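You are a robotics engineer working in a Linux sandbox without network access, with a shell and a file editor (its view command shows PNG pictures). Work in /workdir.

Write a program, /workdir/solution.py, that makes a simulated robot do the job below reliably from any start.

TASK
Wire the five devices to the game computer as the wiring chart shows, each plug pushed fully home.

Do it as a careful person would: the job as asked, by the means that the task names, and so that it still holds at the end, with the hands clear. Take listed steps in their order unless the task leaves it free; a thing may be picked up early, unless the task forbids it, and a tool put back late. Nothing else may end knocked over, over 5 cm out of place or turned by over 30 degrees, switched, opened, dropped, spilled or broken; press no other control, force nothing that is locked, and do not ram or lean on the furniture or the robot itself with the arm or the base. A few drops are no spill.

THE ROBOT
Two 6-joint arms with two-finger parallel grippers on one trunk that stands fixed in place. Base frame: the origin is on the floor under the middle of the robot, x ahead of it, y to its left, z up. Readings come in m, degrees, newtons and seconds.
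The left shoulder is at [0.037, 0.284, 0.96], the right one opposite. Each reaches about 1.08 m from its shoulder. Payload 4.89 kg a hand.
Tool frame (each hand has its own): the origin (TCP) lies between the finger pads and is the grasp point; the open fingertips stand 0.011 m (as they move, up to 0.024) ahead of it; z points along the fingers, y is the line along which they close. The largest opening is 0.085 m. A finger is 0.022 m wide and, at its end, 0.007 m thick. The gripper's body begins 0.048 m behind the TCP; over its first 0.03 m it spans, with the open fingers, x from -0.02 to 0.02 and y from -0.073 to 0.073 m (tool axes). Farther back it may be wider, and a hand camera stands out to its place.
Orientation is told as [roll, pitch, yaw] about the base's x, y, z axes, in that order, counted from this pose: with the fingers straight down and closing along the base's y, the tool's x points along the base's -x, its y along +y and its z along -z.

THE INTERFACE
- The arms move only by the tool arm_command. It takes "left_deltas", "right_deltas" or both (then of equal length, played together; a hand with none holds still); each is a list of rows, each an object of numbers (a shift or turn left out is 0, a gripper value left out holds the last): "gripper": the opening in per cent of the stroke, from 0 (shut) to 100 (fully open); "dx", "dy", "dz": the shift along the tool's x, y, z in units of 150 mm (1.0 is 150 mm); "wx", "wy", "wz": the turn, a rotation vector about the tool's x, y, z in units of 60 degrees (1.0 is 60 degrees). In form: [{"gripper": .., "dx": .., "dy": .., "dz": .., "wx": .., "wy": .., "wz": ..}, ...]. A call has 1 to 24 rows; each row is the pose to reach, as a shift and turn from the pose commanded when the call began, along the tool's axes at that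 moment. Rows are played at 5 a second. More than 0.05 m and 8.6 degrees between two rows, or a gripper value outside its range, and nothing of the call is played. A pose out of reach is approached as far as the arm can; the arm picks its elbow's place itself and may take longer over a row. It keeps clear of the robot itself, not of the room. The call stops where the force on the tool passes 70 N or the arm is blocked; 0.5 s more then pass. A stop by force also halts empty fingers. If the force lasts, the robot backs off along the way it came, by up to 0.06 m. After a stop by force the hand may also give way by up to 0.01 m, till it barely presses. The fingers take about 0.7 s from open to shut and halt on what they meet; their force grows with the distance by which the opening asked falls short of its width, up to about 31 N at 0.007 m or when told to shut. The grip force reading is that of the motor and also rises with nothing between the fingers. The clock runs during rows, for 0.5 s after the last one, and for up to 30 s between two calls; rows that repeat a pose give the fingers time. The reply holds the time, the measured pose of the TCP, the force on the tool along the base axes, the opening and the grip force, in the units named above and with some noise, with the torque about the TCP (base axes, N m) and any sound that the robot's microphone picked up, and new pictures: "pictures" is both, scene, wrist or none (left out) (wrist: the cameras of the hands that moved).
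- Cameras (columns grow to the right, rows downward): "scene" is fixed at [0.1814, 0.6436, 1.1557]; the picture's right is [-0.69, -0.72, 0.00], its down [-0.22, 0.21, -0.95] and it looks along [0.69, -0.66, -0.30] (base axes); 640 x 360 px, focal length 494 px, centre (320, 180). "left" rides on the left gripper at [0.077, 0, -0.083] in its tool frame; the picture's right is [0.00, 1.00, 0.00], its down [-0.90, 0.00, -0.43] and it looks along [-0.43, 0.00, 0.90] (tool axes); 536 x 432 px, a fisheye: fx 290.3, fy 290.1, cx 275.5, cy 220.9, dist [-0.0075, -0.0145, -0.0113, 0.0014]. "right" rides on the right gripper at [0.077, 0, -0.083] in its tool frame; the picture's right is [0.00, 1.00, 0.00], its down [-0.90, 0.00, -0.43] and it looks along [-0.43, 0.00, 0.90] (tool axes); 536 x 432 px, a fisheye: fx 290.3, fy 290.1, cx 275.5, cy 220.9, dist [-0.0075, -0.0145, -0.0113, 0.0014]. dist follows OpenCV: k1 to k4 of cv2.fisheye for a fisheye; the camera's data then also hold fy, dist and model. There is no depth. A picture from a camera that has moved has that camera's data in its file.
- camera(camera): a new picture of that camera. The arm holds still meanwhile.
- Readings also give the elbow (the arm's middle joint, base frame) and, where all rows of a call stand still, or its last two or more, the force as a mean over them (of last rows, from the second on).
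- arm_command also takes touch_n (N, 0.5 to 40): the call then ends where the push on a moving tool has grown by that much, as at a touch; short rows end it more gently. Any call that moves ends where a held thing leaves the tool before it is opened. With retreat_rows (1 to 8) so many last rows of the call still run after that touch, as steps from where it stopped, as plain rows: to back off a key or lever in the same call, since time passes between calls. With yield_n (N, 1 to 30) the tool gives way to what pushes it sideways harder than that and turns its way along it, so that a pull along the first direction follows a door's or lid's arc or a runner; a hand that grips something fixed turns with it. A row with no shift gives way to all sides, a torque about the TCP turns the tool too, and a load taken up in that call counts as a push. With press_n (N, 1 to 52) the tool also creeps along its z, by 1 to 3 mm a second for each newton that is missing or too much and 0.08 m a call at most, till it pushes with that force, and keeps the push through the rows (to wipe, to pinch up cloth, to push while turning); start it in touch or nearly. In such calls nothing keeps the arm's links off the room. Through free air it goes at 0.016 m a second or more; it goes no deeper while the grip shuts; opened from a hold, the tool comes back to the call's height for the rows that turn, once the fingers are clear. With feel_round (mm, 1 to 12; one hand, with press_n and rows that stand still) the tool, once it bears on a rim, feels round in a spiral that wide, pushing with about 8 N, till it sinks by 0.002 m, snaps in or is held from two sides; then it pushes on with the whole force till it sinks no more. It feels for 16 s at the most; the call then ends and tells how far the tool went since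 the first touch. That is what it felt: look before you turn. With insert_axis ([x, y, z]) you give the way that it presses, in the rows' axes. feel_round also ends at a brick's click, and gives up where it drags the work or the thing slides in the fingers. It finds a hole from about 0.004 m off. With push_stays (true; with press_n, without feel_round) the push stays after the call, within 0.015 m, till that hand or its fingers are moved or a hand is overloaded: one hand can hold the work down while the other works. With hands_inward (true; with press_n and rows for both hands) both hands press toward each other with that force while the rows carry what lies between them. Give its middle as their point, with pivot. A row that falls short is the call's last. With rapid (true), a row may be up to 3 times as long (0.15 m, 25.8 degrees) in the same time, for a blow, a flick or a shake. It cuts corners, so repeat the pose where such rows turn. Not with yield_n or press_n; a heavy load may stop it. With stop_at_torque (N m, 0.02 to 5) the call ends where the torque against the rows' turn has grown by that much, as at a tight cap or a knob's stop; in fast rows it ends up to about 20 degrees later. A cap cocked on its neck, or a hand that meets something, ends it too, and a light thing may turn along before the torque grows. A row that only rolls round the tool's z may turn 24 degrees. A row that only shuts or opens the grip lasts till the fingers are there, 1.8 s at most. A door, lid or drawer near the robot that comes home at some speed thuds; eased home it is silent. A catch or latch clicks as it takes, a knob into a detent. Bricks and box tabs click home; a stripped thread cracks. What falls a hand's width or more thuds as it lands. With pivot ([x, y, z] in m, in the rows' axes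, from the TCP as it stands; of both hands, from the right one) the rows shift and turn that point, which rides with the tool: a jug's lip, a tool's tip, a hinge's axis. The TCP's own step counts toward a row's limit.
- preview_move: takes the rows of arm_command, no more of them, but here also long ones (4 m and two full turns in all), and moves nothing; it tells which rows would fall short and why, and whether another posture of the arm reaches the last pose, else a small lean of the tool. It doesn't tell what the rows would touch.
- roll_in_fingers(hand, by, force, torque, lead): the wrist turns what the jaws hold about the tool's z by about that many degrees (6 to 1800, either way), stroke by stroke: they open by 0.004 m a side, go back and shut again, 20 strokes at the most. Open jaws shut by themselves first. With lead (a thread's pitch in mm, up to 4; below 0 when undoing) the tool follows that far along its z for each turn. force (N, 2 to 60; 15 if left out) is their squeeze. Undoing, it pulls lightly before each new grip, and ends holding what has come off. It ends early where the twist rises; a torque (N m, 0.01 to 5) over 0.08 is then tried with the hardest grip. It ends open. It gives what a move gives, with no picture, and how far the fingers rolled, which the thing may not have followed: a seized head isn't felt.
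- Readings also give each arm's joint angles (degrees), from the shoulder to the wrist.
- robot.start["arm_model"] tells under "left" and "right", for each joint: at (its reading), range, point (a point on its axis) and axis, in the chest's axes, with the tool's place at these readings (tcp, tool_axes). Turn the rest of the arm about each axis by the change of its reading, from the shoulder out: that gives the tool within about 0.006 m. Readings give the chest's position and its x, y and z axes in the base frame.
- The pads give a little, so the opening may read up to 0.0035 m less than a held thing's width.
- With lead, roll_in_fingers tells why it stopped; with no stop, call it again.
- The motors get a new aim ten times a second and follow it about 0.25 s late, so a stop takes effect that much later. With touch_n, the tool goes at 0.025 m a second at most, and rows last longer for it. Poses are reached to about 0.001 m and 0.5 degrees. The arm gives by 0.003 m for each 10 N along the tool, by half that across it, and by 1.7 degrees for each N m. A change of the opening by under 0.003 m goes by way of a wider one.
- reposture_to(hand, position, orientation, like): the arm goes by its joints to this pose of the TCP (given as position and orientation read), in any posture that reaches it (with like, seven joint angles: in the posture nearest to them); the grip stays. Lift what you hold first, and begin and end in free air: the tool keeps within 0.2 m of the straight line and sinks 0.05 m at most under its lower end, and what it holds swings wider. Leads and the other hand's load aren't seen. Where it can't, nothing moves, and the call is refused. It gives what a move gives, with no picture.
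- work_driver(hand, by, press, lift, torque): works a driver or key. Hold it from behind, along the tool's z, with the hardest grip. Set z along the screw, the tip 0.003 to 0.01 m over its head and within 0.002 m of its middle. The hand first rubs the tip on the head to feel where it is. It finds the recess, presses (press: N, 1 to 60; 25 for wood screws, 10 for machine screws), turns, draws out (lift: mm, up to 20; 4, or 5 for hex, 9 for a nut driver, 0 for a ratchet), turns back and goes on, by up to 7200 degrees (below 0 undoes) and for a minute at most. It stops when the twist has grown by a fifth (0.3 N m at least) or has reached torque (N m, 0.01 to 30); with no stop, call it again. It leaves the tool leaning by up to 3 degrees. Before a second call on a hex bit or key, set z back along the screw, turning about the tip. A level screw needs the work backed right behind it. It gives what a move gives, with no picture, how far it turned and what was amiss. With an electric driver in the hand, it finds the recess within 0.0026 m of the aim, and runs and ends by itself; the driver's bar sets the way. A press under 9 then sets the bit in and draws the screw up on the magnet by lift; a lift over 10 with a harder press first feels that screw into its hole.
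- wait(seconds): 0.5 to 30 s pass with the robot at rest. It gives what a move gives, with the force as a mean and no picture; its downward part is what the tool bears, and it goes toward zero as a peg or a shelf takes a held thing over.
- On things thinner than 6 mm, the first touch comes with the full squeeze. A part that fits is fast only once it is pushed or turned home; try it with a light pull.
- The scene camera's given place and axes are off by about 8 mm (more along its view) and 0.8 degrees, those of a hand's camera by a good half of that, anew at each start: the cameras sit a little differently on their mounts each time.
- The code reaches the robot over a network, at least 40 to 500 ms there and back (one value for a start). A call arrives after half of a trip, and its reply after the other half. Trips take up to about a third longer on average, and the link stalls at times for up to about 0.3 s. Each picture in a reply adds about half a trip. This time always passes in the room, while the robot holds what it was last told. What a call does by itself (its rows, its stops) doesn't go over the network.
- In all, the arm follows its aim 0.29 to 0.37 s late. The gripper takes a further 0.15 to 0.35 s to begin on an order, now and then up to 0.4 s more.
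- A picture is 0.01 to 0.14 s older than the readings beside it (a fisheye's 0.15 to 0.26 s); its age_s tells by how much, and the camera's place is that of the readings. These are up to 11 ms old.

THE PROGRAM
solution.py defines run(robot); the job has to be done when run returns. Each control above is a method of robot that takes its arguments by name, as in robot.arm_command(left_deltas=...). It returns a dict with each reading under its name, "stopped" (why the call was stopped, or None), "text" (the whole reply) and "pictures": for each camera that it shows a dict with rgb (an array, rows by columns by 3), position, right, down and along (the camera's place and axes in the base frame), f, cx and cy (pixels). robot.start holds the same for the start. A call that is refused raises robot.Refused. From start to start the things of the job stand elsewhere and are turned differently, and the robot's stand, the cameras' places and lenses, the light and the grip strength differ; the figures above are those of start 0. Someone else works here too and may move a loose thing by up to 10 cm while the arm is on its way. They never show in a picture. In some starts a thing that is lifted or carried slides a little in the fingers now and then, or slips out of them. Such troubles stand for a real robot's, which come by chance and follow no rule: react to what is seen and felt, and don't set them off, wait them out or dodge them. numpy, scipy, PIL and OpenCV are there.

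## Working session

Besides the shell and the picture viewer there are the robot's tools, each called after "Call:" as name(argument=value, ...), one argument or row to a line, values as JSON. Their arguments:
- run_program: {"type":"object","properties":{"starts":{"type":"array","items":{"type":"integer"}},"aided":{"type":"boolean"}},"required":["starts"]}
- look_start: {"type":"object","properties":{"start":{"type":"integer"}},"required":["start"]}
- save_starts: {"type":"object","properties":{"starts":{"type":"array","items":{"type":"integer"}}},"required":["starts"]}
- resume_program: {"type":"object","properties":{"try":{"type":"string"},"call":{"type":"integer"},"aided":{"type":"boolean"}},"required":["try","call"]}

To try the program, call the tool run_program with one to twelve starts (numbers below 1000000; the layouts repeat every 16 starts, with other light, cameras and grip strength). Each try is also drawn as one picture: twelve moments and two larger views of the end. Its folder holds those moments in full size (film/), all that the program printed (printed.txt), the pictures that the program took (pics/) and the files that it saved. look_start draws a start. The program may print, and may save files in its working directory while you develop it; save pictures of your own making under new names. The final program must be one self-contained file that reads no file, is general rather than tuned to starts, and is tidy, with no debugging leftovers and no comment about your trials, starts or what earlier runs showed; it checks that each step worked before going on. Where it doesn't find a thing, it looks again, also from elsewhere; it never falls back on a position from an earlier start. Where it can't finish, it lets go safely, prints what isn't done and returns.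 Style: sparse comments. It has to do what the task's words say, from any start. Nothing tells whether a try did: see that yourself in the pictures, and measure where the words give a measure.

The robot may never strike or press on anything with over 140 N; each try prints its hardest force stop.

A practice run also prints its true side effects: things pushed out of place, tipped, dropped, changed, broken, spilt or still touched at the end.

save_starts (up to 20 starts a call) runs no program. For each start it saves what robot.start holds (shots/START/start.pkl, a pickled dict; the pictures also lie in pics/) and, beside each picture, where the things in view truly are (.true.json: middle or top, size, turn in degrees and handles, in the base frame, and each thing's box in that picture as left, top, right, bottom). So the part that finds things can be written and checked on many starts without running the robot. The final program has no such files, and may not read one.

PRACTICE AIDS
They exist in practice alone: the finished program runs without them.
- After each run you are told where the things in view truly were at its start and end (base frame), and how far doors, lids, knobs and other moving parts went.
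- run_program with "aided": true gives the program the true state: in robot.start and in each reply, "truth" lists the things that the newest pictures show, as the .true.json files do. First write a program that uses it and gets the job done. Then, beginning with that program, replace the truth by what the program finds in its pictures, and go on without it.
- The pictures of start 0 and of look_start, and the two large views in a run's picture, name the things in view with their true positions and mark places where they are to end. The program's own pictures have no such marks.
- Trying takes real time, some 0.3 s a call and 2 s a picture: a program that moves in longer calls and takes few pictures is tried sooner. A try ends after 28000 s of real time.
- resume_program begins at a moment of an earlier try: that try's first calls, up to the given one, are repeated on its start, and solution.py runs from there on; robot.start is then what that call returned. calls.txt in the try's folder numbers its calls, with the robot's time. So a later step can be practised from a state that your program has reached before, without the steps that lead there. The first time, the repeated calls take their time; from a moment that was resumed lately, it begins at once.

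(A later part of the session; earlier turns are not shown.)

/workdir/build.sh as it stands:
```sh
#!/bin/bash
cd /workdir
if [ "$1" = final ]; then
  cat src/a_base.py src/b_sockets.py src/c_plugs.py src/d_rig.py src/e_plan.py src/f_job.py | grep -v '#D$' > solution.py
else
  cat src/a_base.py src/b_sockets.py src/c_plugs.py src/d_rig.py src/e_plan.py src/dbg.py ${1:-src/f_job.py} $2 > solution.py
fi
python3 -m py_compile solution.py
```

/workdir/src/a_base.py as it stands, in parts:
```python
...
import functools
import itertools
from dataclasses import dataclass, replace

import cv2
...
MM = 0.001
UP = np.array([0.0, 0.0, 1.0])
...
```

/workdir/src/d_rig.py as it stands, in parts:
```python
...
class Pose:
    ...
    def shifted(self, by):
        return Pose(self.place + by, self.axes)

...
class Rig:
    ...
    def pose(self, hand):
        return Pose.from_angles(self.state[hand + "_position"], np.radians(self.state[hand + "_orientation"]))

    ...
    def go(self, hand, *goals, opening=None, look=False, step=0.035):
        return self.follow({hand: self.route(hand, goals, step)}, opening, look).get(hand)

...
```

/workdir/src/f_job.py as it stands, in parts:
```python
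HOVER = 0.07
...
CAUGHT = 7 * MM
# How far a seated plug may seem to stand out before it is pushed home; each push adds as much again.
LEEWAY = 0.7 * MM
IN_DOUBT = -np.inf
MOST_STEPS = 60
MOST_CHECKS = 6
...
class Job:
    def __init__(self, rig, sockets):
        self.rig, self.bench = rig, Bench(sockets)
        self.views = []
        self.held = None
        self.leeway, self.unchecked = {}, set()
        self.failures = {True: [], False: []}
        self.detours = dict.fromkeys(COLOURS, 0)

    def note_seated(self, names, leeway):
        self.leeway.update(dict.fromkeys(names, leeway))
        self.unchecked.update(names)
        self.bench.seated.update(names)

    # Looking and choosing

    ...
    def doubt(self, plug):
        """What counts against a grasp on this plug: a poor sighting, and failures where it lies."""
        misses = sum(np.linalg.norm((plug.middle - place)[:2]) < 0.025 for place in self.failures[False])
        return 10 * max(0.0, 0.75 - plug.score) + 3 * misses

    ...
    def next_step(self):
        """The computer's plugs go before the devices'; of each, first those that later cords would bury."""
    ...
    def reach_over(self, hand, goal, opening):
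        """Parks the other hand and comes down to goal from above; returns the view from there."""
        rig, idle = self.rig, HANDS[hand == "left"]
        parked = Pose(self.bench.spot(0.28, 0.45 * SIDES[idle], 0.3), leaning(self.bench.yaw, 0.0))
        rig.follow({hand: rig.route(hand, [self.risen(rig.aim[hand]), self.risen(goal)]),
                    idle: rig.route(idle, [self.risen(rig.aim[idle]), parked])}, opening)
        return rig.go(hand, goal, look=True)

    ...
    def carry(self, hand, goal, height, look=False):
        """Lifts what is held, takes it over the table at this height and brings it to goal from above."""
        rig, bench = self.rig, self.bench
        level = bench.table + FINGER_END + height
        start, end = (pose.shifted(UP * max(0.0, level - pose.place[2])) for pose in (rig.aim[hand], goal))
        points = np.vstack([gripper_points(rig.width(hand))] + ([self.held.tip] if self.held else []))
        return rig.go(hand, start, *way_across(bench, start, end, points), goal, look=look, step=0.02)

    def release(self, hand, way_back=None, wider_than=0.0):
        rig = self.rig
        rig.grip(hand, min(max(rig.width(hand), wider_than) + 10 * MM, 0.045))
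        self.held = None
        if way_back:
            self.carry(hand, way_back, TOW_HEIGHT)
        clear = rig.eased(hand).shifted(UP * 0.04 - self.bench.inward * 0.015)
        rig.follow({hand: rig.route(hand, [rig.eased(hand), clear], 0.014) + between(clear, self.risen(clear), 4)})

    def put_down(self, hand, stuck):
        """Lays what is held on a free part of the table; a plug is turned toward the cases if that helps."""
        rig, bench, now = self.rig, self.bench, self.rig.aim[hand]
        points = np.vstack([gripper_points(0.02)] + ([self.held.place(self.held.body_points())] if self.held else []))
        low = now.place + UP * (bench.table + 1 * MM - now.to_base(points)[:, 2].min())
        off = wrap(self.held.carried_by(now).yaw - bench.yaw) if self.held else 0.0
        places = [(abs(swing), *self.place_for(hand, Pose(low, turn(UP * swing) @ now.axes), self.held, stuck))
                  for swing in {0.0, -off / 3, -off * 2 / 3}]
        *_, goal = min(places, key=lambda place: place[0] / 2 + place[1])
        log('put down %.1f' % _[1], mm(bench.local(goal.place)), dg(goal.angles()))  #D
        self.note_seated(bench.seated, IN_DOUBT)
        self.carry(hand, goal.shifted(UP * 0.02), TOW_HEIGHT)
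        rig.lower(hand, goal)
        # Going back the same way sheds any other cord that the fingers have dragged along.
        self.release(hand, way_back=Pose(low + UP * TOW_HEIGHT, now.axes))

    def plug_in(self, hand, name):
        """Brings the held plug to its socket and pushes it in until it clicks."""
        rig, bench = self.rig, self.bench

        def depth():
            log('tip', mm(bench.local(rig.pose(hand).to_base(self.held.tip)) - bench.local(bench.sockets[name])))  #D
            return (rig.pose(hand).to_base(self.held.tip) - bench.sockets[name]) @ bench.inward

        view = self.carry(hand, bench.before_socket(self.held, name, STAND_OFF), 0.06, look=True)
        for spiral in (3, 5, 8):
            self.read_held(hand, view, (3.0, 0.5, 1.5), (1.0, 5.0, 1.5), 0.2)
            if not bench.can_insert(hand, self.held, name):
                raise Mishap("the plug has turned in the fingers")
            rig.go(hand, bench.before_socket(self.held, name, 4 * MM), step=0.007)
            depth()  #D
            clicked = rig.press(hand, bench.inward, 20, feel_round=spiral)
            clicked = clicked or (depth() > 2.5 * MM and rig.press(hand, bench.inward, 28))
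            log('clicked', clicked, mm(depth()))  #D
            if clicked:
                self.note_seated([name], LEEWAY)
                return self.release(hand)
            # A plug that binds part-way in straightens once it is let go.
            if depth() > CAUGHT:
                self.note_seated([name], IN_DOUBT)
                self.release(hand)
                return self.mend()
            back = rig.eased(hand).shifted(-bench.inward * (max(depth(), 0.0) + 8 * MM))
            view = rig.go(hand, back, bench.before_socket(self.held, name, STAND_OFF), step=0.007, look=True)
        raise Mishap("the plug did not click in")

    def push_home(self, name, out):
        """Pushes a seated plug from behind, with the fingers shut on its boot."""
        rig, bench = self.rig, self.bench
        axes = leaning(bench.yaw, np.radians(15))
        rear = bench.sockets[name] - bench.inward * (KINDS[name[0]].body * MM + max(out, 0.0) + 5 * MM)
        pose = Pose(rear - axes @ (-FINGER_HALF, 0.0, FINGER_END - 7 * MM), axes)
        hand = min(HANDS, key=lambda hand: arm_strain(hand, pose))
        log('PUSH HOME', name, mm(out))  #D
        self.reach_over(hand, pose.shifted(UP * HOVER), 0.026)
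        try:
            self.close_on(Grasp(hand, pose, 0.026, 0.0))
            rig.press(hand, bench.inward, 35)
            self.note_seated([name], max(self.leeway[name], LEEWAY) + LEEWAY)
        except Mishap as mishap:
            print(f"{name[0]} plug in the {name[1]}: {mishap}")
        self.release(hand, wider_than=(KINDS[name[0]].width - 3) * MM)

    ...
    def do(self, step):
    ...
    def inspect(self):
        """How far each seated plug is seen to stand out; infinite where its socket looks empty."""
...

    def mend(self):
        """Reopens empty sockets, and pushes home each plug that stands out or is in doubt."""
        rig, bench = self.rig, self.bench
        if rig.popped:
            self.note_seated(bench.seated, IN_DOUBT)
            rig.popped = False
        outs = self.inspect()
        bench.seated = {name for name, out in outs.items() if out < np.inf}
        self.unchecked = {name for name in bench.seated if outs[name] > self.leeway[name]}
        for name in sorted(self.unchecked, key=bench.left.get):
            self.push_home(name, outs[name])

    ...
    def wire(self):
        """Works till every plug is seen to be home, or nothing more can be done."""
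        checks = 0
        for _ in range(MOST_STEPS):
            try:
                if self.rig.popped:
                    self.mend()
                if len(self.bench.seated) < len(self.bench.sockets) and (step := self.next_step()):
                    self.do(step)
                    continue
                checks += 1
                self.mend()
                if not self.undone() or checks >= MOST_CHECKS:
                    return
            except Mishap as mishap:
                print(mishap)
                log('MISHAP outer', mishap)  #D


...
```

Call:
run_program(
  starts=[200,201,202,203,204,205,206,207,208,209,210,211],
)

```text
start 200: the program ran to its end; ended at 405 s after 152 calls; force stops 0; side effects: none; picture: runs/020_start200/film.png
truly, at the start (base frame, m): green lead middle [0.801, 0.252, 0.743]; green plug middle [0.815, 0.065, 0.746], turned -177.0 degrees; green plug middle [0.797, 0.44, 0.746], turned 3.0 degrees; red lead middle [0.74, 0.231, 0.743]; red plug middle [0.74, 0.045, 0.745], turned 180.0 degrees; red plug middle [0.74, 0.416, 0.745], turned 0.0 degrees; yellow lead middle [0.682, 0.137, 0.743]; yellow plug middle [0.675, -0.049, 0.746], turned 178.0 degrees; yellow plug middle [0.688, 0.322, 0.746], turned -2.0 degrees; purple lead middle [0.812, -0.293, 0.743]; purple plug middle [0.807, -0.106, 0.746], turned 7.0 degrees; purple plug middle [0.853, -0.474, 0.746], turned -173.0 degrees; blue lead middle [0.685, -0.246, 0.743]; blue plug middle [0.639, -0.064, 0.747], turned 14.0 degrees; blue plug middle [0.731, -0.428, 0.747], turned -166.0 degrees
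truly, at the end (base frame, m): green lead middle [0.748, 0.198, 0.761]; green plug middle [0.828, 0.072, 0.776], turned -90.0 degrees; green plug middle [0.828, 0.325, 0.776], turned -89.0 degrees; red lead middle [0.744, 0.144, 0.759]; red plug middle [0.825, 0.026, 0.776], turned -90.0 degrees; red plug middle [0.825, 0.252, 0.776], turned -90.0 degrees; yellow lead middle [0.736, 0.073, 0.761]; yellow plug middle [0.825, -0.02, 0.777], turned -90.0 degrees; yellow plug middle [0.825, 0.167, 0.777], turned -91.0 degrees; purple lead middle [0.731, -0.152, 0.761]; purple plug middle [0.825, -0.066, 0.777], turned -89.0 degrees; purple plug middle [0.825, -0.217, 0.777], turned -90.0 degrees; blue lead middle [0.743, -0.228, 0.766]; blue plug middle [0.827, -0.112, 0.776], turned -89.0 degrees; blue plug middle [0.827, -0.35, 0.776], turned -90.0 degrees; wiring chart middle [1.067, 0.051, 0.926], turned -85.0 degrees
All ten plugs are home.

start 201: the program ran to its end; ended at 600 s after 234 calls; force stops 0; side effects: none; picture: runs/020_start201/film.png
truly, at the start (base frame, m): green lead middle [0.831, 0.152, 0.743]; green plug middle [0.832, -0.036, 0.746], turned -179.0 degrees; green plug middle [0.829, 0.34, 0.746], turned 1.0 degrees; red lead middle [0.699, 0.105, 0.743]; red plug middle [0.713, -0.08, 0.745], turned -176.0 degrees; red plug middle [0.686, 0.29, 0.745], turned 4.0 degrees; yellow lead middle [0.778, 0.102, 0.743]; yellow plug middle [0.789, -0.083, 0.746], turned -177.0 degrees; yellow plug middle [0.768, 0.288, 0.746], turned 3.0 degrees; purple lead middle [0.863, -0.359, 0.743]; purple plug middle [0.837, -0.171, 0.746], turned 16.0 degrees; purple plug middle [0.937, -0.528, 0.746], turned -164.0 degrees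; blue lead middle [0.815, -0.375, 0.743]; blue plug middle [0.777, -0.191, 0.747], turned 12.0 degrees; blue plug middle [0.853, -0.558, 0.747], turned -168.0 degrees
truly, at the end (base frame, m): green lead middle [0.801, 0.151, 0.758]; green plug middle [0.878, 0.022, 0.776], turned -90.0 degrees; green plug middle [0.878, 0.275, 0.776], turned -91.0 degrees; red lead middle [0.795, 0.09, 0.763]; red plug middle [0.875, -0.024, 0.776], turned -90.0 degrees; red plug middle [0.875, 0.202, 0.776], turned -90.0 degrees; yellow lead middle [0.785, 0.023, 0.756]; yellow plug middle [0.876, -0.069, 0.776], turned -92.0 degrees; yellow plug middle [0.876, 0.117, 0.776], turned -91.0 degrees; purple lead middle [0.78, -0.207, 0.758]; purple plug middle [0.875, -0.116, 0.776], turned -90.0 degrees; purple plug middle [0.875, -0.267, 0.776], turned -90.0 degrees; blue lead middle [0.794, -0.28, 0.765]; blue plug middle [0.877, -0.162, 0.776], turned -90.0 degrees; blue plug middle [0.877, -0.4, 0.776], turned -90.0 degrees; wiring chart middle [1.151, -0.053, 0.926], turned -81.0 degrees
All ten plugs are home.

start 202: the program ran to its end; ended at 375 s after 139 calls; force stops 0; side effects: none; picture: runs/020_start202/film.png
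truly, at the start (base frame, m): green lead middle [0.857, 0.258, 0.743]; green plug middle [0.851, 0.07, 0.746], turned 174.0 degrees; green plug middle [0.892, 0.444, 0.746], turned -6.0 degrees; red lead middle [0.805, 0.226, 0.743]; red plug middle [0.802, 0.041, 0.745], turned 179.0 degrees; red plug middle [0.807, 0.412, 0.745], turned -1.0 degrees; yellow lead middle [0.767, 0.26, 0.743]; yellow plug middle [0.771, 0.075, 0.746], turned -179.0 degrees; yellow plug middle [0.764, 0.446, 0.746], turned 1.0 degrees; purple lead middle [0.83, -0.225, 0.743]; purple plug middle [0.835, -0.039, 0.746], turned -1.0 degrees; purple plug middle [0.825, -0.41, 0.746], turned 179.0 degrees; blue lead middle [0.753, -0.249, 0.743]; blue plug middle [0.732, -0.063, 0.747], turned 6.0 degrees; blue plug middle [0.773, -0.436, 0.747], turned -174.0 degrees
truly, at the end (base frame, m): green lead middle [0.798, 0.198, 0.76]; green plug middle [0.877, 0.072, 0.776], turned -90.0 degrees; green plug middle [0.878, 0.325, 0.776], turned -90.0 degrees; red lead middle [0.795, 0.146, 0.758]; red plug middle [0.875, 0.026, 0.776], turned -90.0 degrees; red plug middle [0.875, 0.252, 0.777], turned -90.0 degrees; yellow lead middle [0.786, 0.072, 0.759]; yellow plug middle [0.876, -0.02, 0.776], turned -90.0 degrees; yellow plug middle [0.876, 0.167, 0.776], turned -90.0 degrees; purple lead middle [0.782, -0.147, 0.76]; purple plug middle [0.875, -0.066, 0.777], turned -90.0 degrees; purple plug middle [0.875, -0.217, 0.777], turned -90.0 degrees; blue lead middle [0.794, -0.228, 0.765]; blue plug middle [0.877, -0.112, 0.776], turned -90.0 degrees; blue plug middle [0.877, -0.35, 0.776], turned -90.0 degrees; wiring chart middle [1.172, -0.066, 0.926], turned -72.0 degrees
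All ten plugs are home.

start 203: the program ran to its end; ended at 431 s after 143 calls; force stops 0; side effects: none; picture: runs/020_start203/film.png
truly, at the start (base frame, m): green lead middle [0.802, 0.356, 0.743]; green plug middle [0.799, 0.168, 0.746], turned 177.0 degrees; green plug middle [0.816, 0.544, 0.746], turned -3.0 degrees; red lead middle [0.746, 0.341, 0.743]; red plug middle [0.756, 0.156, 0.745], turned -177.0 degrees; red plug middle [0.736, 0.527, 0.745], turned 3.0 degrees; yellow lead middle [0.72, 0.246, 0.743]; yellow plug middle [0.748, 0.063, 0.746], turned -175.0 degrees; yellow plug middle [0.713, 0.432, 0.746], turned 5.0 degrees; purple lead middle [0.659, -0.088, 0.743]; purple plug middle [0.639, 0.096, 0.746], turned 6.0 degrees; purple plug middle [0.68, -0.272, 0.746], turned -174.0 degrees; blue lead middle [0.773, -0.189, 0.743]; blue plug middle [0.742, -0.004, 0.747], turned 9.0 degrees; blue plug middle [0.803, -0.374, 0.747], turned -171.0 degrees
truly, at the end (base frame, m): green lead middle [0.75, 0.301, 0.759]; green plug middle [0.828, 0.172, 0.776], turned -91.0 degrees; green plug middle [0.828, 0.425, 0.776], turned -90.0 degrees; red lead middle [0.746, 0.242, 0.765]; red plug middle [0.825, 0.126, 0.776], turned -91.0 degrees; red plug middle [0.825, 0.352, 0.777], turned -90.0 degrees; yellow lead middle [0.735, 0.173, 0.757]; yellow plug middle [0.826, 0.08, 0.776], turned -90.0 degrees; yellow plug middle [0.826, 0.267, 0.776], turned -90.0 degrees; purple lead middle [0.731, -0.047, 0.761]; purple plug middle [0.825, 0.034, 0.777], turned -89.0 degrees; purple plug middle [0.825, -0.117, 0.777], turned -91.0 degrees; blue lead middle [0.746, -0.127, 0.761]; blue plug middle [0.827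, -0.012, 0.777], turned -91.0 degrees; blue plug middle [0.827, -0.25, 0.777], turned -91.0 degrees; wiring chart middle [1.056, 0.077, 0.926], turned -89.0 degrees
All ten plugs are home.

start 204: the program ran to its end; ended at 461 s after 138 calls; force stops 0; side effects: none; picture: runs/020_start204/film.png
truly, at the start (base frame, m): green lead middle [0.816, 0.205, 0.744]; green plug middle [0.817, 0.018, 0.746], turned 177.0 degrees; green plug middle [0.836, 0.393, 0.746], turned -3.0 degrees; red lead middle [0.749, 0.185, 0.743]; red plug middle [0.752, 0.0, 0.745], turned -179.0 degrees; red plug middle [0.747, 0.371, 0.745], turned 1.0 degrees; yellow lead middle [0.68, 0.113, 0.743]; yellow plug middle [0.654, -0.07, 0.746], turned 172.0 degrees; yellow plug middle [0.705, 0.297, 0.746], turned -8.0 degrees; purple lead middle [0.772, -0.33, 0.743]; purple plug middle [0.762, -0.145, 0.746], turned 3.0 degrees; purple plug middle [0.782, -0.515, 0.746], turned -177.0 degrees; blue lead middle [0.707, -0.347, 0.743]; blue plug middle [0.704, -0.159, 0.747], turned 1.0 degrees; blue plug middle [0.71, -0.534, 0.747], turned -179.0 degrees
truly, at the end (base frame, m): green lead middle [0.751, 0.151, 0.762]; green plug middle [0.828, 0.022, 0.776], turned -90.0 degrees; green plug middle [0.828, 0.275, 0.776], turned -89.0 degrees; red lead middle [0.748, 0.094, 0.762]; red plug middle [0.825, -0.024, 0.776], turned -90.0 degrees; red plug middle [0.825, 0.202, 0.777], turned -90.0 degrees; yellow lead middle [0.734, 0.026, 0.757]; yellow plug middle [0.826, -0.07, 0.776], turned -90.0 degrees; yellow plug middle [0.826, 0.117, 0.776], turned -90.0 degrees; purple lead middle [0.737, -0.204, 0.764]; purple plug middle [0.825,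 -0.116, 0.777], turned -89.0 degrees; purple plug middle [0.825, -0.267, 0.777], turned -90.0 degrees; blue lead middle [0.745, -0.274, 0.761]; blue plug middle [0.827, -0.162, 0.776], turned -90.0 degrees; blue plug middle [0.827, -0.4, 0.777], turned -90.0 degrees; wiring chart middle [1.11, 0.006, 0.926], turned -80.0 degrees
All ten plugs are home.

start 205: the program ran to its end; ended at 387 s after 128 calls; force stops 0; side effects: none; picture: runs/020_start205/film.png
truly, at the start (base frame, m): green lead middle [0.713, 0.123, 0.743]; green plug middle [0.648, -0.052, 0.746], turned 164.0 degrees; green plug middle [0.798, 0.289, 0.746], turned -31.0 degrees; red lead middle [0.636, -0.002, 0.743]; red plug middle [0.627, -0.187, 0.745], turned 177.0 degrees; red plug middle [0.644, 0.183, 0.745], turned -3.0 degrees; yellow lead middle [0.726, 0.144, 0.745]; yellow plug middle [0.711, -0.039, 0.746], turned 169.0 degrees; yellow plug middle [0.702, 0.327, 0.746], turned 16.0 degrees; purple lead middle [0.769, -0.324, 0.743]; purple plug middle [0.768, -0.139, 0.746], turned 0.0 degrees; purple plug middle [0.77, -0.51, 0.746], turned -180.0 degrees; blue lead middle [0.695, -0.338, 0.743]; blue plug middle [0.677, -0.152, 0.747], turned 6.0 degrees; blue plug middle [0.713, -0.525, 0.747], turned -174.0 degrees
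truly, at the end (base frame, m): green lead middle [0.749, 0.102, 0.763]; green plug middle [0.828, -0.028, 0.776], turned -91.0 degrees; green plug middle [0.828, 0.225, 0.776], turned -89.0 degrees; red lead middle [0.741, 0.041, 0.764]; red plug middle [0.826, -0.074, 0.776], turned -90.0 degrees; red plug middle [0.825, 0.152, 0.777], turned -90.0 degrees; yellow lead middle [0.736, -0.028, 0.758]; yellow plug middle [0.826, -0.12, 0.776], turned -90.0 degrees; yellow plug middle [0.825, 0.067, 0.777], turned -90.0 degrees; purple lead middle [0.732, -0.247, 0.76]; purple plug middle [0.825, -0.166, 0.777], turned -90.0 degrees; purple plug middle [0.825, -0.317, 0.777], turned -90.0 degrees; blue lead middle [0.744, -0.328, 0.765]; blue plug middle [0.827, -0.212, 0.776], turned -90.0 degrees; blue plug middle [0.827, -0.45, 0.776], turned -90.0 degrees; wiring chart middle [1.107, -0.06, 0.926], turned -101.0 degrees
All ten plugs are home.

start 206: the program ran to its end; ended at 535 s after 201 calls; force stops 0; side effects: none; picture: runs/020_start206/film.png
truly, at the start (base frame, m): green lead middle [0.79, 0.373, 0.743]; green plug middle [0.787, 0.185, 0.746], turned 179.0 degrees; green plug middle [0.793, 0.561, 0.746], turned -1.0 degrees; red lead middle [0.792, 0.357, 0.744]; red plug middle [0.745, 0.178, 0.745], turned 163.0 degrees; red plug middle [0.851, 0.534, 0.745], turned -17.0 degrees; yellow lead middle [0.684, 0.227, 0.743]; yellow plug middle [0.697, 0.042, 0.746], turned -176.0 degrees; yellow plug middle [0.672, 0.412, 0.746], turned 4.0 degrees; purple lead middle [0.661, -0.043, 0.743]; purple plug middle [0.657, 0.142, 0.746], turned 1.0 degrees; purple plug middle [0.664, -0.229, 0.746], turned -179.0 degrees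; blue lead middle [0.761, -0.18, 0.743]; blue plug middle [0.748, 0.007, 0.747], turned 4.0 degrees; blue plug middle [0.774, -0.367, 0.747], turned -176.0 degrees
truly, at the end (base frame, m): green lead middle [0.748, 0.302, 0.765]; green plug middle [0.828, 0.172, 0.776], turned -90.0 degrees; green plug middle [0.828, 0.425, 0.776], turned -90.0 degrees; red lead middle [0.744, 0.242, 0.758]; red plug middle [0.825, 0.126, 0.776], turned -90.0 degrees; red plug middle [0.825, 0.352, 0.777], turned -89.0 degrees; yellow lead middle [0.736, 0.172, 0.758]; yellow plug middle [0.826, 0.08, 0.776], turned -90.0 degrees; yellow plug middle [0.825, 0.267, 0.777], turned -89.0 degrees; purple lead middle [0.732, -0.047, 0.759]; purple plug middle [0.825, 0.034, 0.776], turned -90.0 degrees; purple plug middle [0.825, -0.117, 0.777], turned -90.0 degrees; blue lead middle [0.746, -0.128, 0.759]; blue plug middle [0.827, -0.012, 0.776], turned -90.0 degrees; blue plug middle [0.827, -0.25, 0.777], turned -90.0 degrees; wiring chart middle [1.102, 0.13, 0.926], turned -103.0 degrees
All ten plugs are home.

start 207: the program ran to its end; ended at 660 s after 269 calls; force stops 0; side effects: none; picture: runs/020_start207/film.png
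truly, at the start (base frame, m): green lead middle [0.862, 0.243, 0.743]; green plug middle [0.861, 0.056, 0.746], turned 175.0 degrees; green plug middle [0.894, 0.43, 0.746], turned -5.0 degrees; red lead middle [0.756, 0.161, 0.744]; red plug middle [0.701, -0.017, 0.745], turned 160.0 degrees; red plug middle [0.804, 0.34, 0.745], turned -14.0 degrees; yellow lead middle [0.721, 0.166, 0.743]; yellow plug middle [0.765, -0.009, 0.746], turned -168.0 degrees; yellow plug middle [0.688, 0.346, 0.746], turned 8.0 degrees; purple lead middle [0.83, -0.259, 0.744]; purple plug middle [0.826, -0.075, 0.746], turned 1.0 degrees; purple plug middle [0.829, -0.444, 0.746], turned 177.0 degrees; blue lead middle [0.848, -0.331, 0.744]; blue plug middle [0.858, -0.145, 0.748], turned -5.0 degrees; blue plug middle [0.835, -0.517, 0.747], turned 176.0 degrees
truly, at the end (base frame, m): green lead middle [0.8, 0.199, 0.758]; green plug middle [0.878, 0.072, 0.776], turned -90.0 degrees; green plug middle [0.878, 0.325, 0.776], turned -91.0 degrees; red lead middle [0.793, 0.142, 0.756]; red plug middle [0.875, 0.026, 0.775], turned -90.0 degrees; red plug middle [0.875, 0.252, 0.776], turned -90.0 degrees; yellow lead middle [0.785, 0.07, 0.758]; yellow plug middle [0.876, -0.02, 0.776], turned -91.0 degrees; yellow plug middle [0.876, 0.167, 0.776], turned -91.0 degrees; purple lead middle [0.787, -0.165, 0.758]; purple plug middle [0.875, -0.066, 0.776], turned -90.0 degrees; purple plug middle [0.875, -0.217, 0.777], turned -91.0 degrees; blue lead middle [0.804, -0.221, 0.759]; blue plug middle [0.877, -0.112, 0.776], turned -90.0 degrees; blue plug middle [0.877, -0.35, 0.776], turned -90.0 degrees; wiring chart middle [1.121, 0.11, 0.926], turned -102.0 degrees
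All ten plugs are home.

start 208: the program ran to its end; ended at 396 s after 140 calls; force stops 0; side effects: none; picture: runs/020_start208/film.png
truly, at the start (base frame, m): green lead middle [0.854, 0.208, 0.743]; green plug middle [0.852, 0.021, 0.746], turned 176.0 degrees; green plug middle [0.877, 0.396, 0.746], turned -4.0 degrees; red lead middle [0.794, 0.183, 0.743]; red plug middle [0.784, -0.002, 0.745], turned 177.0 degrees; red plug middle [0.803, 0.369, 0.745], turned -3.0 degrees; yellow lead middle [0.712, 0.095, 0.743]; yellow plug middle [0.725, -0.09, 0.746], turned -176.0 degrees; yellow plug middle [0.699, 0.28, 0.746], turned 4.0 degrees; purple lead middle [0.838, -0.31, 0.743]; purple plug middle [0.812, -0.126, 0.746], turned 8.0 degrees; purple plug middle [0.864, -0.494, 0.746], turned -172.0 degrees; blue lead middle [0.777, -0.316, 0.743]; blue plug middle [0.768, -0.128, 0.747], turned 3.0 degrees; blue plug middle [0.785, -0.503, 0.747], turned -177.0 degrees
truly, at the end (base frame, m): green lead middle [0.798, 0.149, 0.761]; green plug middle [0.876, 0.022, 0.776], turned -90.0 degrees; green plug middle [0.878, 0.275, 0.776], turned -90.0 degrees; red lead middle [0.794, 0.095, 0.758]; red plug middle [0.875, -0.024, 0.776], turned -91.0 degrees; red plug middle [0.875, 0.202, 0.777], turned -90.0 degrees; yellow lead middle [0.786, 0.022, 0.759]; yellow plug middle [0.876, -0.07, 0.776], turned -89.0 degrees; yellow plug middle [0.876, 0.117, 0.776], turned -90.0 degrees; purple lead middle [0.782, -0.196, 0.759]; purple plug middle [0.875, -0.116, 0.776], turned -90.0 degrees; purple plug middle [0.875, -0.267, 0.777], turned -90.0 degrees; blue lead middle [0.794, -0.279, 0.767]; blue plug middle [0.877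, -0.162, 0.776], turned -89.0 degrees; blue plug middle [0.877, -0.4, 0.777], turned -90.0 degrees; wiring chart middle [1.143, -0.004, 0.926], turned -80.0 degrees
All ten plugs are home.

start 209: the program ran to its end; ended at 462 s after 192 calls; force stops 0; side effects: none; picture: runs/020_start209/film.png
truly, at the start (base frame, m): green lead middle [0.824, 0.337, 0.743]; green plug middle [0.86, 0.152, 0.746], turned -169.0 degrees; green plug middle [0.788, 0.521, 0.746], turned 11.0 degrees; red lead middle [0.698, 0.203, 0.743]; red plug middle [0.7, 0.018, 0.745], turned -179.0 degrees; red plug middle [0.696, 0.389, 0.745], turned 1.0 degrees; yellow lead middle [0.734, 0.365, 0.743]; yellow plug middle [0.74, 0.18, 0.746], turned -178.0 degrees; yellow plug middle [0.729, 0.551, 0.746], turned 2.0 degrees; purple lead middle [0.825, -0.164, 0.743]; purple plug middle [0.823, 0.021, 0.746], turned 1.0 degrees; purple plug middle [0.827, -0.35, 0.746], turned -179.0 degrees; blue lead middle [0.744, -0.137, 0.743]; blue plug middle [0.78, 0.048, 0.747], turned -11.0 degrees; blue plug middle [0.709, -0.321, 0.747], turned 169.0 degrees
truly, at the end (base frame, m): green lead middle [0.801, 0.302, 0.758]; green plug middle [0.878, 0.172, 0.775], turned -90.0 degrees; green plug middle [0.878, 0.425, 0.776], turned -90.0 degrees; red lead middle [0.796, 0.241, 0.763]; red plug middle [0.875, 0.126, 0.775], turned -90.0 degrees; red plug middle [0.875, 0.352, 0.776], turned -90.0 degrees; yellow lead middle [0.786, 0.172, 0.757]; yellow plug middle [0.876, 0.08, 0.776], turned -90.0 degrees; yellow plug middle [0.876, 0.267, 0.776], turned -90.0 degrees; purple lead middle [0.782, -0.047, 0.759]; purple plug middle [0.875, 0.034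, 0.776], turned -90.0 degrees; purple plug middle [0.875, -0.117, 0.777], turned -90.0 degrees; blue lead middle [0.793, -0.13, 0.767]; blue plug middle [0.877, -0.012, 0.776], turned -90.0 degrees; blue plug middle [0.877, -0.25, 0.777], turned -90.0 degrees; wiring chart middle [1.125, 0.072, 0.926], turned -81.0 degrees
purple lead: the plug has turned in the fingers
All ten plugs are home.

start 210: the program ran to its end; ended at 569 s after 226 calls; force stops 0; side effects: none; picture: runs/020_start210/film.png
truly, at the start (base frame, m): green lead middle [0.795, 0.147, 0.743]; green plug middle [0.802, -0.041, 0.746], turned -178.0 degrees; green plug middle [0.787, 0.334, 0.746], turned 2.0 degrees; red lead middle [0.624, 0.028, 0.743]; red plug middle [0.635, -0.151, 0.745], turned -179.0 degrees; red plug middle [0.633, 0.209, 0.745], turned -11.0 degrees; yellow lead middle [0.677, 0.131, 0.743]; yellow plug middle [0.663, -0.053, 0.746], turned 175.0 degrees; yellow plug middle [0.69, 0.315, 0.746], turned -3.0 degrees; purple lead middle [0.772, -0.39, 0.743]; purple plug middle [0.76, -0.205, 0.746], turned 4.0 degrees; purple plug middle [0.785, -0.575, 0.746], turned -176.0 degrees; blue lead middle [0.734, -0.293, 0.743]; blue plug middle [0.766, -0.108, 0.747], turned -9.0 degrees; blue plug middle [0.71, -0.479, 0.747], turned 171.0 degrees
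truly, at the end (base frame, m): green lead middle [0.75, 0.101, 0.758]; green plug middle [0.828, -0.028, 0.776], turned -91.0 degrees; green plug middle [0.828, 0.225, 0.776], turned -90.0 degrees; red lead middle [0.743, 0.04, 0.76]; red plug middle [0.825, -0.074, 0.776], turned -90.0 degrees; red plug middle [0.826, 0.152, 0.776], turned -90.0 degrees; yellow lead middle [0.736, -0.028, 0.757]; yellow plug middle [0.826, -0.12, 0.775], turned -91.0 degrees; yellow plug middle [0.826, 0.067, 0.776], turned -91.0 degrees; purple lead middle [0.732, -0.255, 0.758]; purple plug middle [0.825, -0.166, 0.776], turned -90.0 degrees; purple plug middle [0.825, -0.317, 0.776], turned -90.0 degrees; blue lead middle [0.744, -0.328, 0.764]; blue plug middle [0.827, -0.212, 0.776], turned -90.0 degrees; blue plug middle [0.827, -0.45, 0.777], turned -90.0 degrees; wiring chart middle [1.108, -0.191, 0.926], turned -109.0 degrees
green lead: the plug has turned in the fingers
All ten plugs are home.

start 211: the program ran to its end; ended at 390 s after 153 calls; force stops 0; side effects: none; picture: runs/020_start211/film.png
truly, at the start (base frame, m): green lead middle [0.857, 0.202, 0.743]; green plug middle [0.862, 0.015, 0.746], turned 178.0 degrees; green plug middle [0.875, 0.39, 0.746], turned -2.0 degrees; red lead middle [0.789, 0.18, 0.743]; red plug middle [0.785, -0.005, 0.745], turned 179.0 degrees; red plug middle [0.792, 0.366, 0.745], turned -1.0 degrees; yellow lead middle [0.727, 0.197, 0.743]; yellow plug middle [0.743, 0.013, 0.746], turned -175.0 degrees; yellow plug middle [0.711, 0.383, 0.746], turned 5.0 degrees; purple lead middle [0.772, -0.308, 0.743]; purple plug middle [0.815, -0.13, 0.746], turned -5.0 degrees; purple plug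 middle [0.731, -0.486, 0.746], turned 174.0 degrees; blue lead middle [0.766, -0.327, 0.744]; blue plug middle [0.75, -0.14, 0.747], turned 2.0 degrees; blue plug middle [0.792, -0.513, 0.747], turned -174.0 degrees
truly, at the end (base frame, m): green lead middle [0.799, 0.147, 0.761]; green plug middle [0.878, 0.022, 0.776], turned -90.0 degrees; green plug middle [0.878, 0.275, 0.776], turned -90.0 degrees; red lead middle [0.794, 0.094, 0.758]; red plug middle [0.875, -0.024, 0.776], turned -90.0 degrees; red plug middle [0.875, 0.202, 0.776], turned -90.0 degrees; yellow lead middle [0.786, 0.021, 0.761]; yellow plug middle [0.876, -0.07, 0.776], turned -90.0 degrees; yellow plug middle [0.875, 0.117, 0.777], turned -89.0 degrees; purple lead middle [0.782, -0.201, 0.76]; purple plug middle [0.875, -0.116, 0.776], turned -90.0 degrees; purple plug middle [0.875, -0.267, 0.777], turned -90.0 degrees; blue lead middle [0.796, -0.278, 0.76]; blue plug middle [0.877, -0.162, 0.776], turned -90.0 degrees; blue plug middle [0.877, -0.4, 0.776], turned -90.0 degrees; wiring chart middle [1.159, -0.101, 0.926], turned -86.0 degrees
purple lead: the plug has turned in the fingers
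All ten plugs are home.
```

```bash
cd /workdir && cp -r src src_v20 && python3 - <<'E'
def edit(p,pairs):
    s=open(p).read()
    for a,b in pairs:
        assert s.count(a)==1,(p,a,s.count(a))
        s=s.replace(a,b)
    open(p,'w').write(s)
edit('src/a_base.py',[("import itertools\n","import itertools\nfrom collections import Counter\n")])
edit('src/f_job.py',[
('''# How far a seated plug may seem to stand out before it is pushed home; each push adds as much again.
LEEWAY = 0.7 * MM
IN_DOUBT = -np.inf
''','''# How far a seated plug may seem to stand out; each repeated push adds as much again.
LEEWAY = 1.2 * MM
'''),
("        self.leeway, self.unchecked = {}, set()\n","        self.pushes, self.unchecked = Counter(), set()\n"),
('''    def note_seated(self, names, leeway):
        self.leeway.update(dict.fromkeys(names, leeway))
        self.unchecked.update(names)
        self.bench.seated.update(names)

''',''),
("        self.note_seated(bench.seated, IN_DOUBT)\n        self.carry(","        self.carry("),
('''            if clicked:
                self.note_seated([name], LEEWAY)
                return self.release(hand)
            # A plug that binds part-way in straightens once it is let go.
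            if depth() > CAUGHT:
                self.note_seated([name], IN_DOUBT)
                self.release(hand)
                return self.mend()
''','''            # A plug that binds part-way in straightens once it is let go.
            if clicked or depth() > CAUGHT:
                bench.seated.add(name)
                self.release(hand)
                if not clicked:
                    self.mend({name})
                return
'''),
('''        self.reach_over(hand, pose.shifted(UP * HOVER), 0.026)
''','''        self.reach_over(hand, pose.shifted(UP * HOVER), 0.026)
        self.pushes[name] += 1
'''),
("            self.note_seated([name], max(self.leeway[name], LEEWAY) + LEEWAY)\n",""),
('''    def mend(self):
        """Reopens empty sockets, and pushes home each plug that stands out or is in doubt."""
        rig, bench = self.rig, self.bench
        if rig.popped:
            self.note_seated(bench.seated, IN_DOUBT)
            rig.popped = False
        outs = self.inspect()
        bench.seated = {name for name, out in outs.items() if out < np.inf}
        self.unchecked = {name for name in bench.seated if outs[name] > self.leeway[name]}
''','''    def mend(self, in_doubt=()):
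        """Reopens empty sockets, and pushes home each plug that stands out or is in doubt."""
        bench, outs = self.bench, self.inspect()
        bench.seated = {name for name, out in outs.items() if out < np.inf}
        self.unchecked = {name for name in bench.seated
                          if name in in_doubt or outs[name] > LEEWAY * max(1, self.pushes[name])}
'''),
('''                if self.rig.popped:
                    self.mend()
                if len(self.bench.seated) < len(self.bench.sockets) and (step := self.next_step()):
                    self.do(step)
                    continue
                checks += 1
                self.mend()
''','''                if self.rig.popped:
                    self.rig.popped = False
                    self.pushes.clear()
                    self.mend()
                if len(self.bench.seated) < len(self.bench.sockets) and (step := self.next_step()):
                    self.do(step)
                    self.pushes.clear()
                    continue
                checks += 1
                # A tug on its cord can draw a latched plug out a little, so each gets a last push.
                self.mend(self.bench.seated - set(self.pushes))
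''')])
E
./build.sh && sed -n '/def inspect/,$p' src/f_job.py; grep -n "note_seated\|IN_DOUBT\|leeway" src/[a-f]_*.py
```

```text
    def inspect(self):
        """How far each seated plug is seen to stand out; infinite where its socket looks empty."""
        bench, outs = self.bench, dict.fromkeys(self.bench.seated, np.inf)
        for before, apart in ((0.1, 0.17), (0.12, 0.3)):
            views = self.look_over(before, apart)
            for name in outs:
                view = min(views, key=lambda view: np.linalg.norm(view.frame()[0] - bench.sockets[name]))
                outs[name] = min(outs[name], bench.standing_out(view, name))
            log('inspect', {n[0][0] + n[1][0]: mm(o) for n, o in outs.items()})  #D
            if all(out <= LEEWAY for out in outs.values()):
                break
        return outs

    def mend(self, in_doubt=()):
        """Reopens empty sockets, and pushes home each plug that stands out or is in doubt."""
        bench, outs = self.bench, self.inspect()
        bench.seated = {name for name, out in outs.items() if out < np.inf}
        self.unchecked = {name for name in bench.seated
                          if name in in_doubt or outs[name] > LEEWAY * max(1, self.pushes[name])}
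        for name in sorted(self.unchecked, key=bench.left.get):
            self.push_home(name, outs[name])

    def undone(self):
        return (set(self.bench.sockets) - self.bench.seated) | self.unchecked

    def wire(self):
        """Works till every plug is seen to be home, or nothing more can be done."""
        checks = 0
        for _ in range(MOST_STEPS):
            try:
                if self.rig.popped:
                    self.rig.popped = False
                    self.pushes.clear()
                    self.mend()
                if len(self.bench.seated) < len(self.bench.sockets) and (step := self.next_step()):
                    self.do(step)
                    self.pushes.clear()
                    continue
                checks += 1
                # A tug on its cord can draw a latched plug out a little, so each gets a last push.
                self.mend(self.bench.seated - set(self.pushes))
                if not self.undone() or checks >= MOST_CHECKS:
                    return
            except Mishap as mishap:
                print(mishap)
                log('MISHAP outer', mishap)  #D


def run(robot):
    rig = Rig(robot)
    try:
        job = Job(rig, find_sockets(rig))
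    except Mishap as mishap:
        print("Not done, nothing is wired:", mishap)
        return
    job.wire()
    for colour, end in sorted(job.undone()):
        print(f"Not done: the {colour} plug is not known to be home in the {end}.")
    if not job.undone():
        print("All ten plugs are home.")
```

```bash
cd /workdir && sed -i 's/# A tug on its cord can draw a latched plug out a little, so each gets a last push./# Handling the leads may loosen a seated plug, so each gets a last push./' src/f_job.py && ./build.sh
```

```text
(no output)
```

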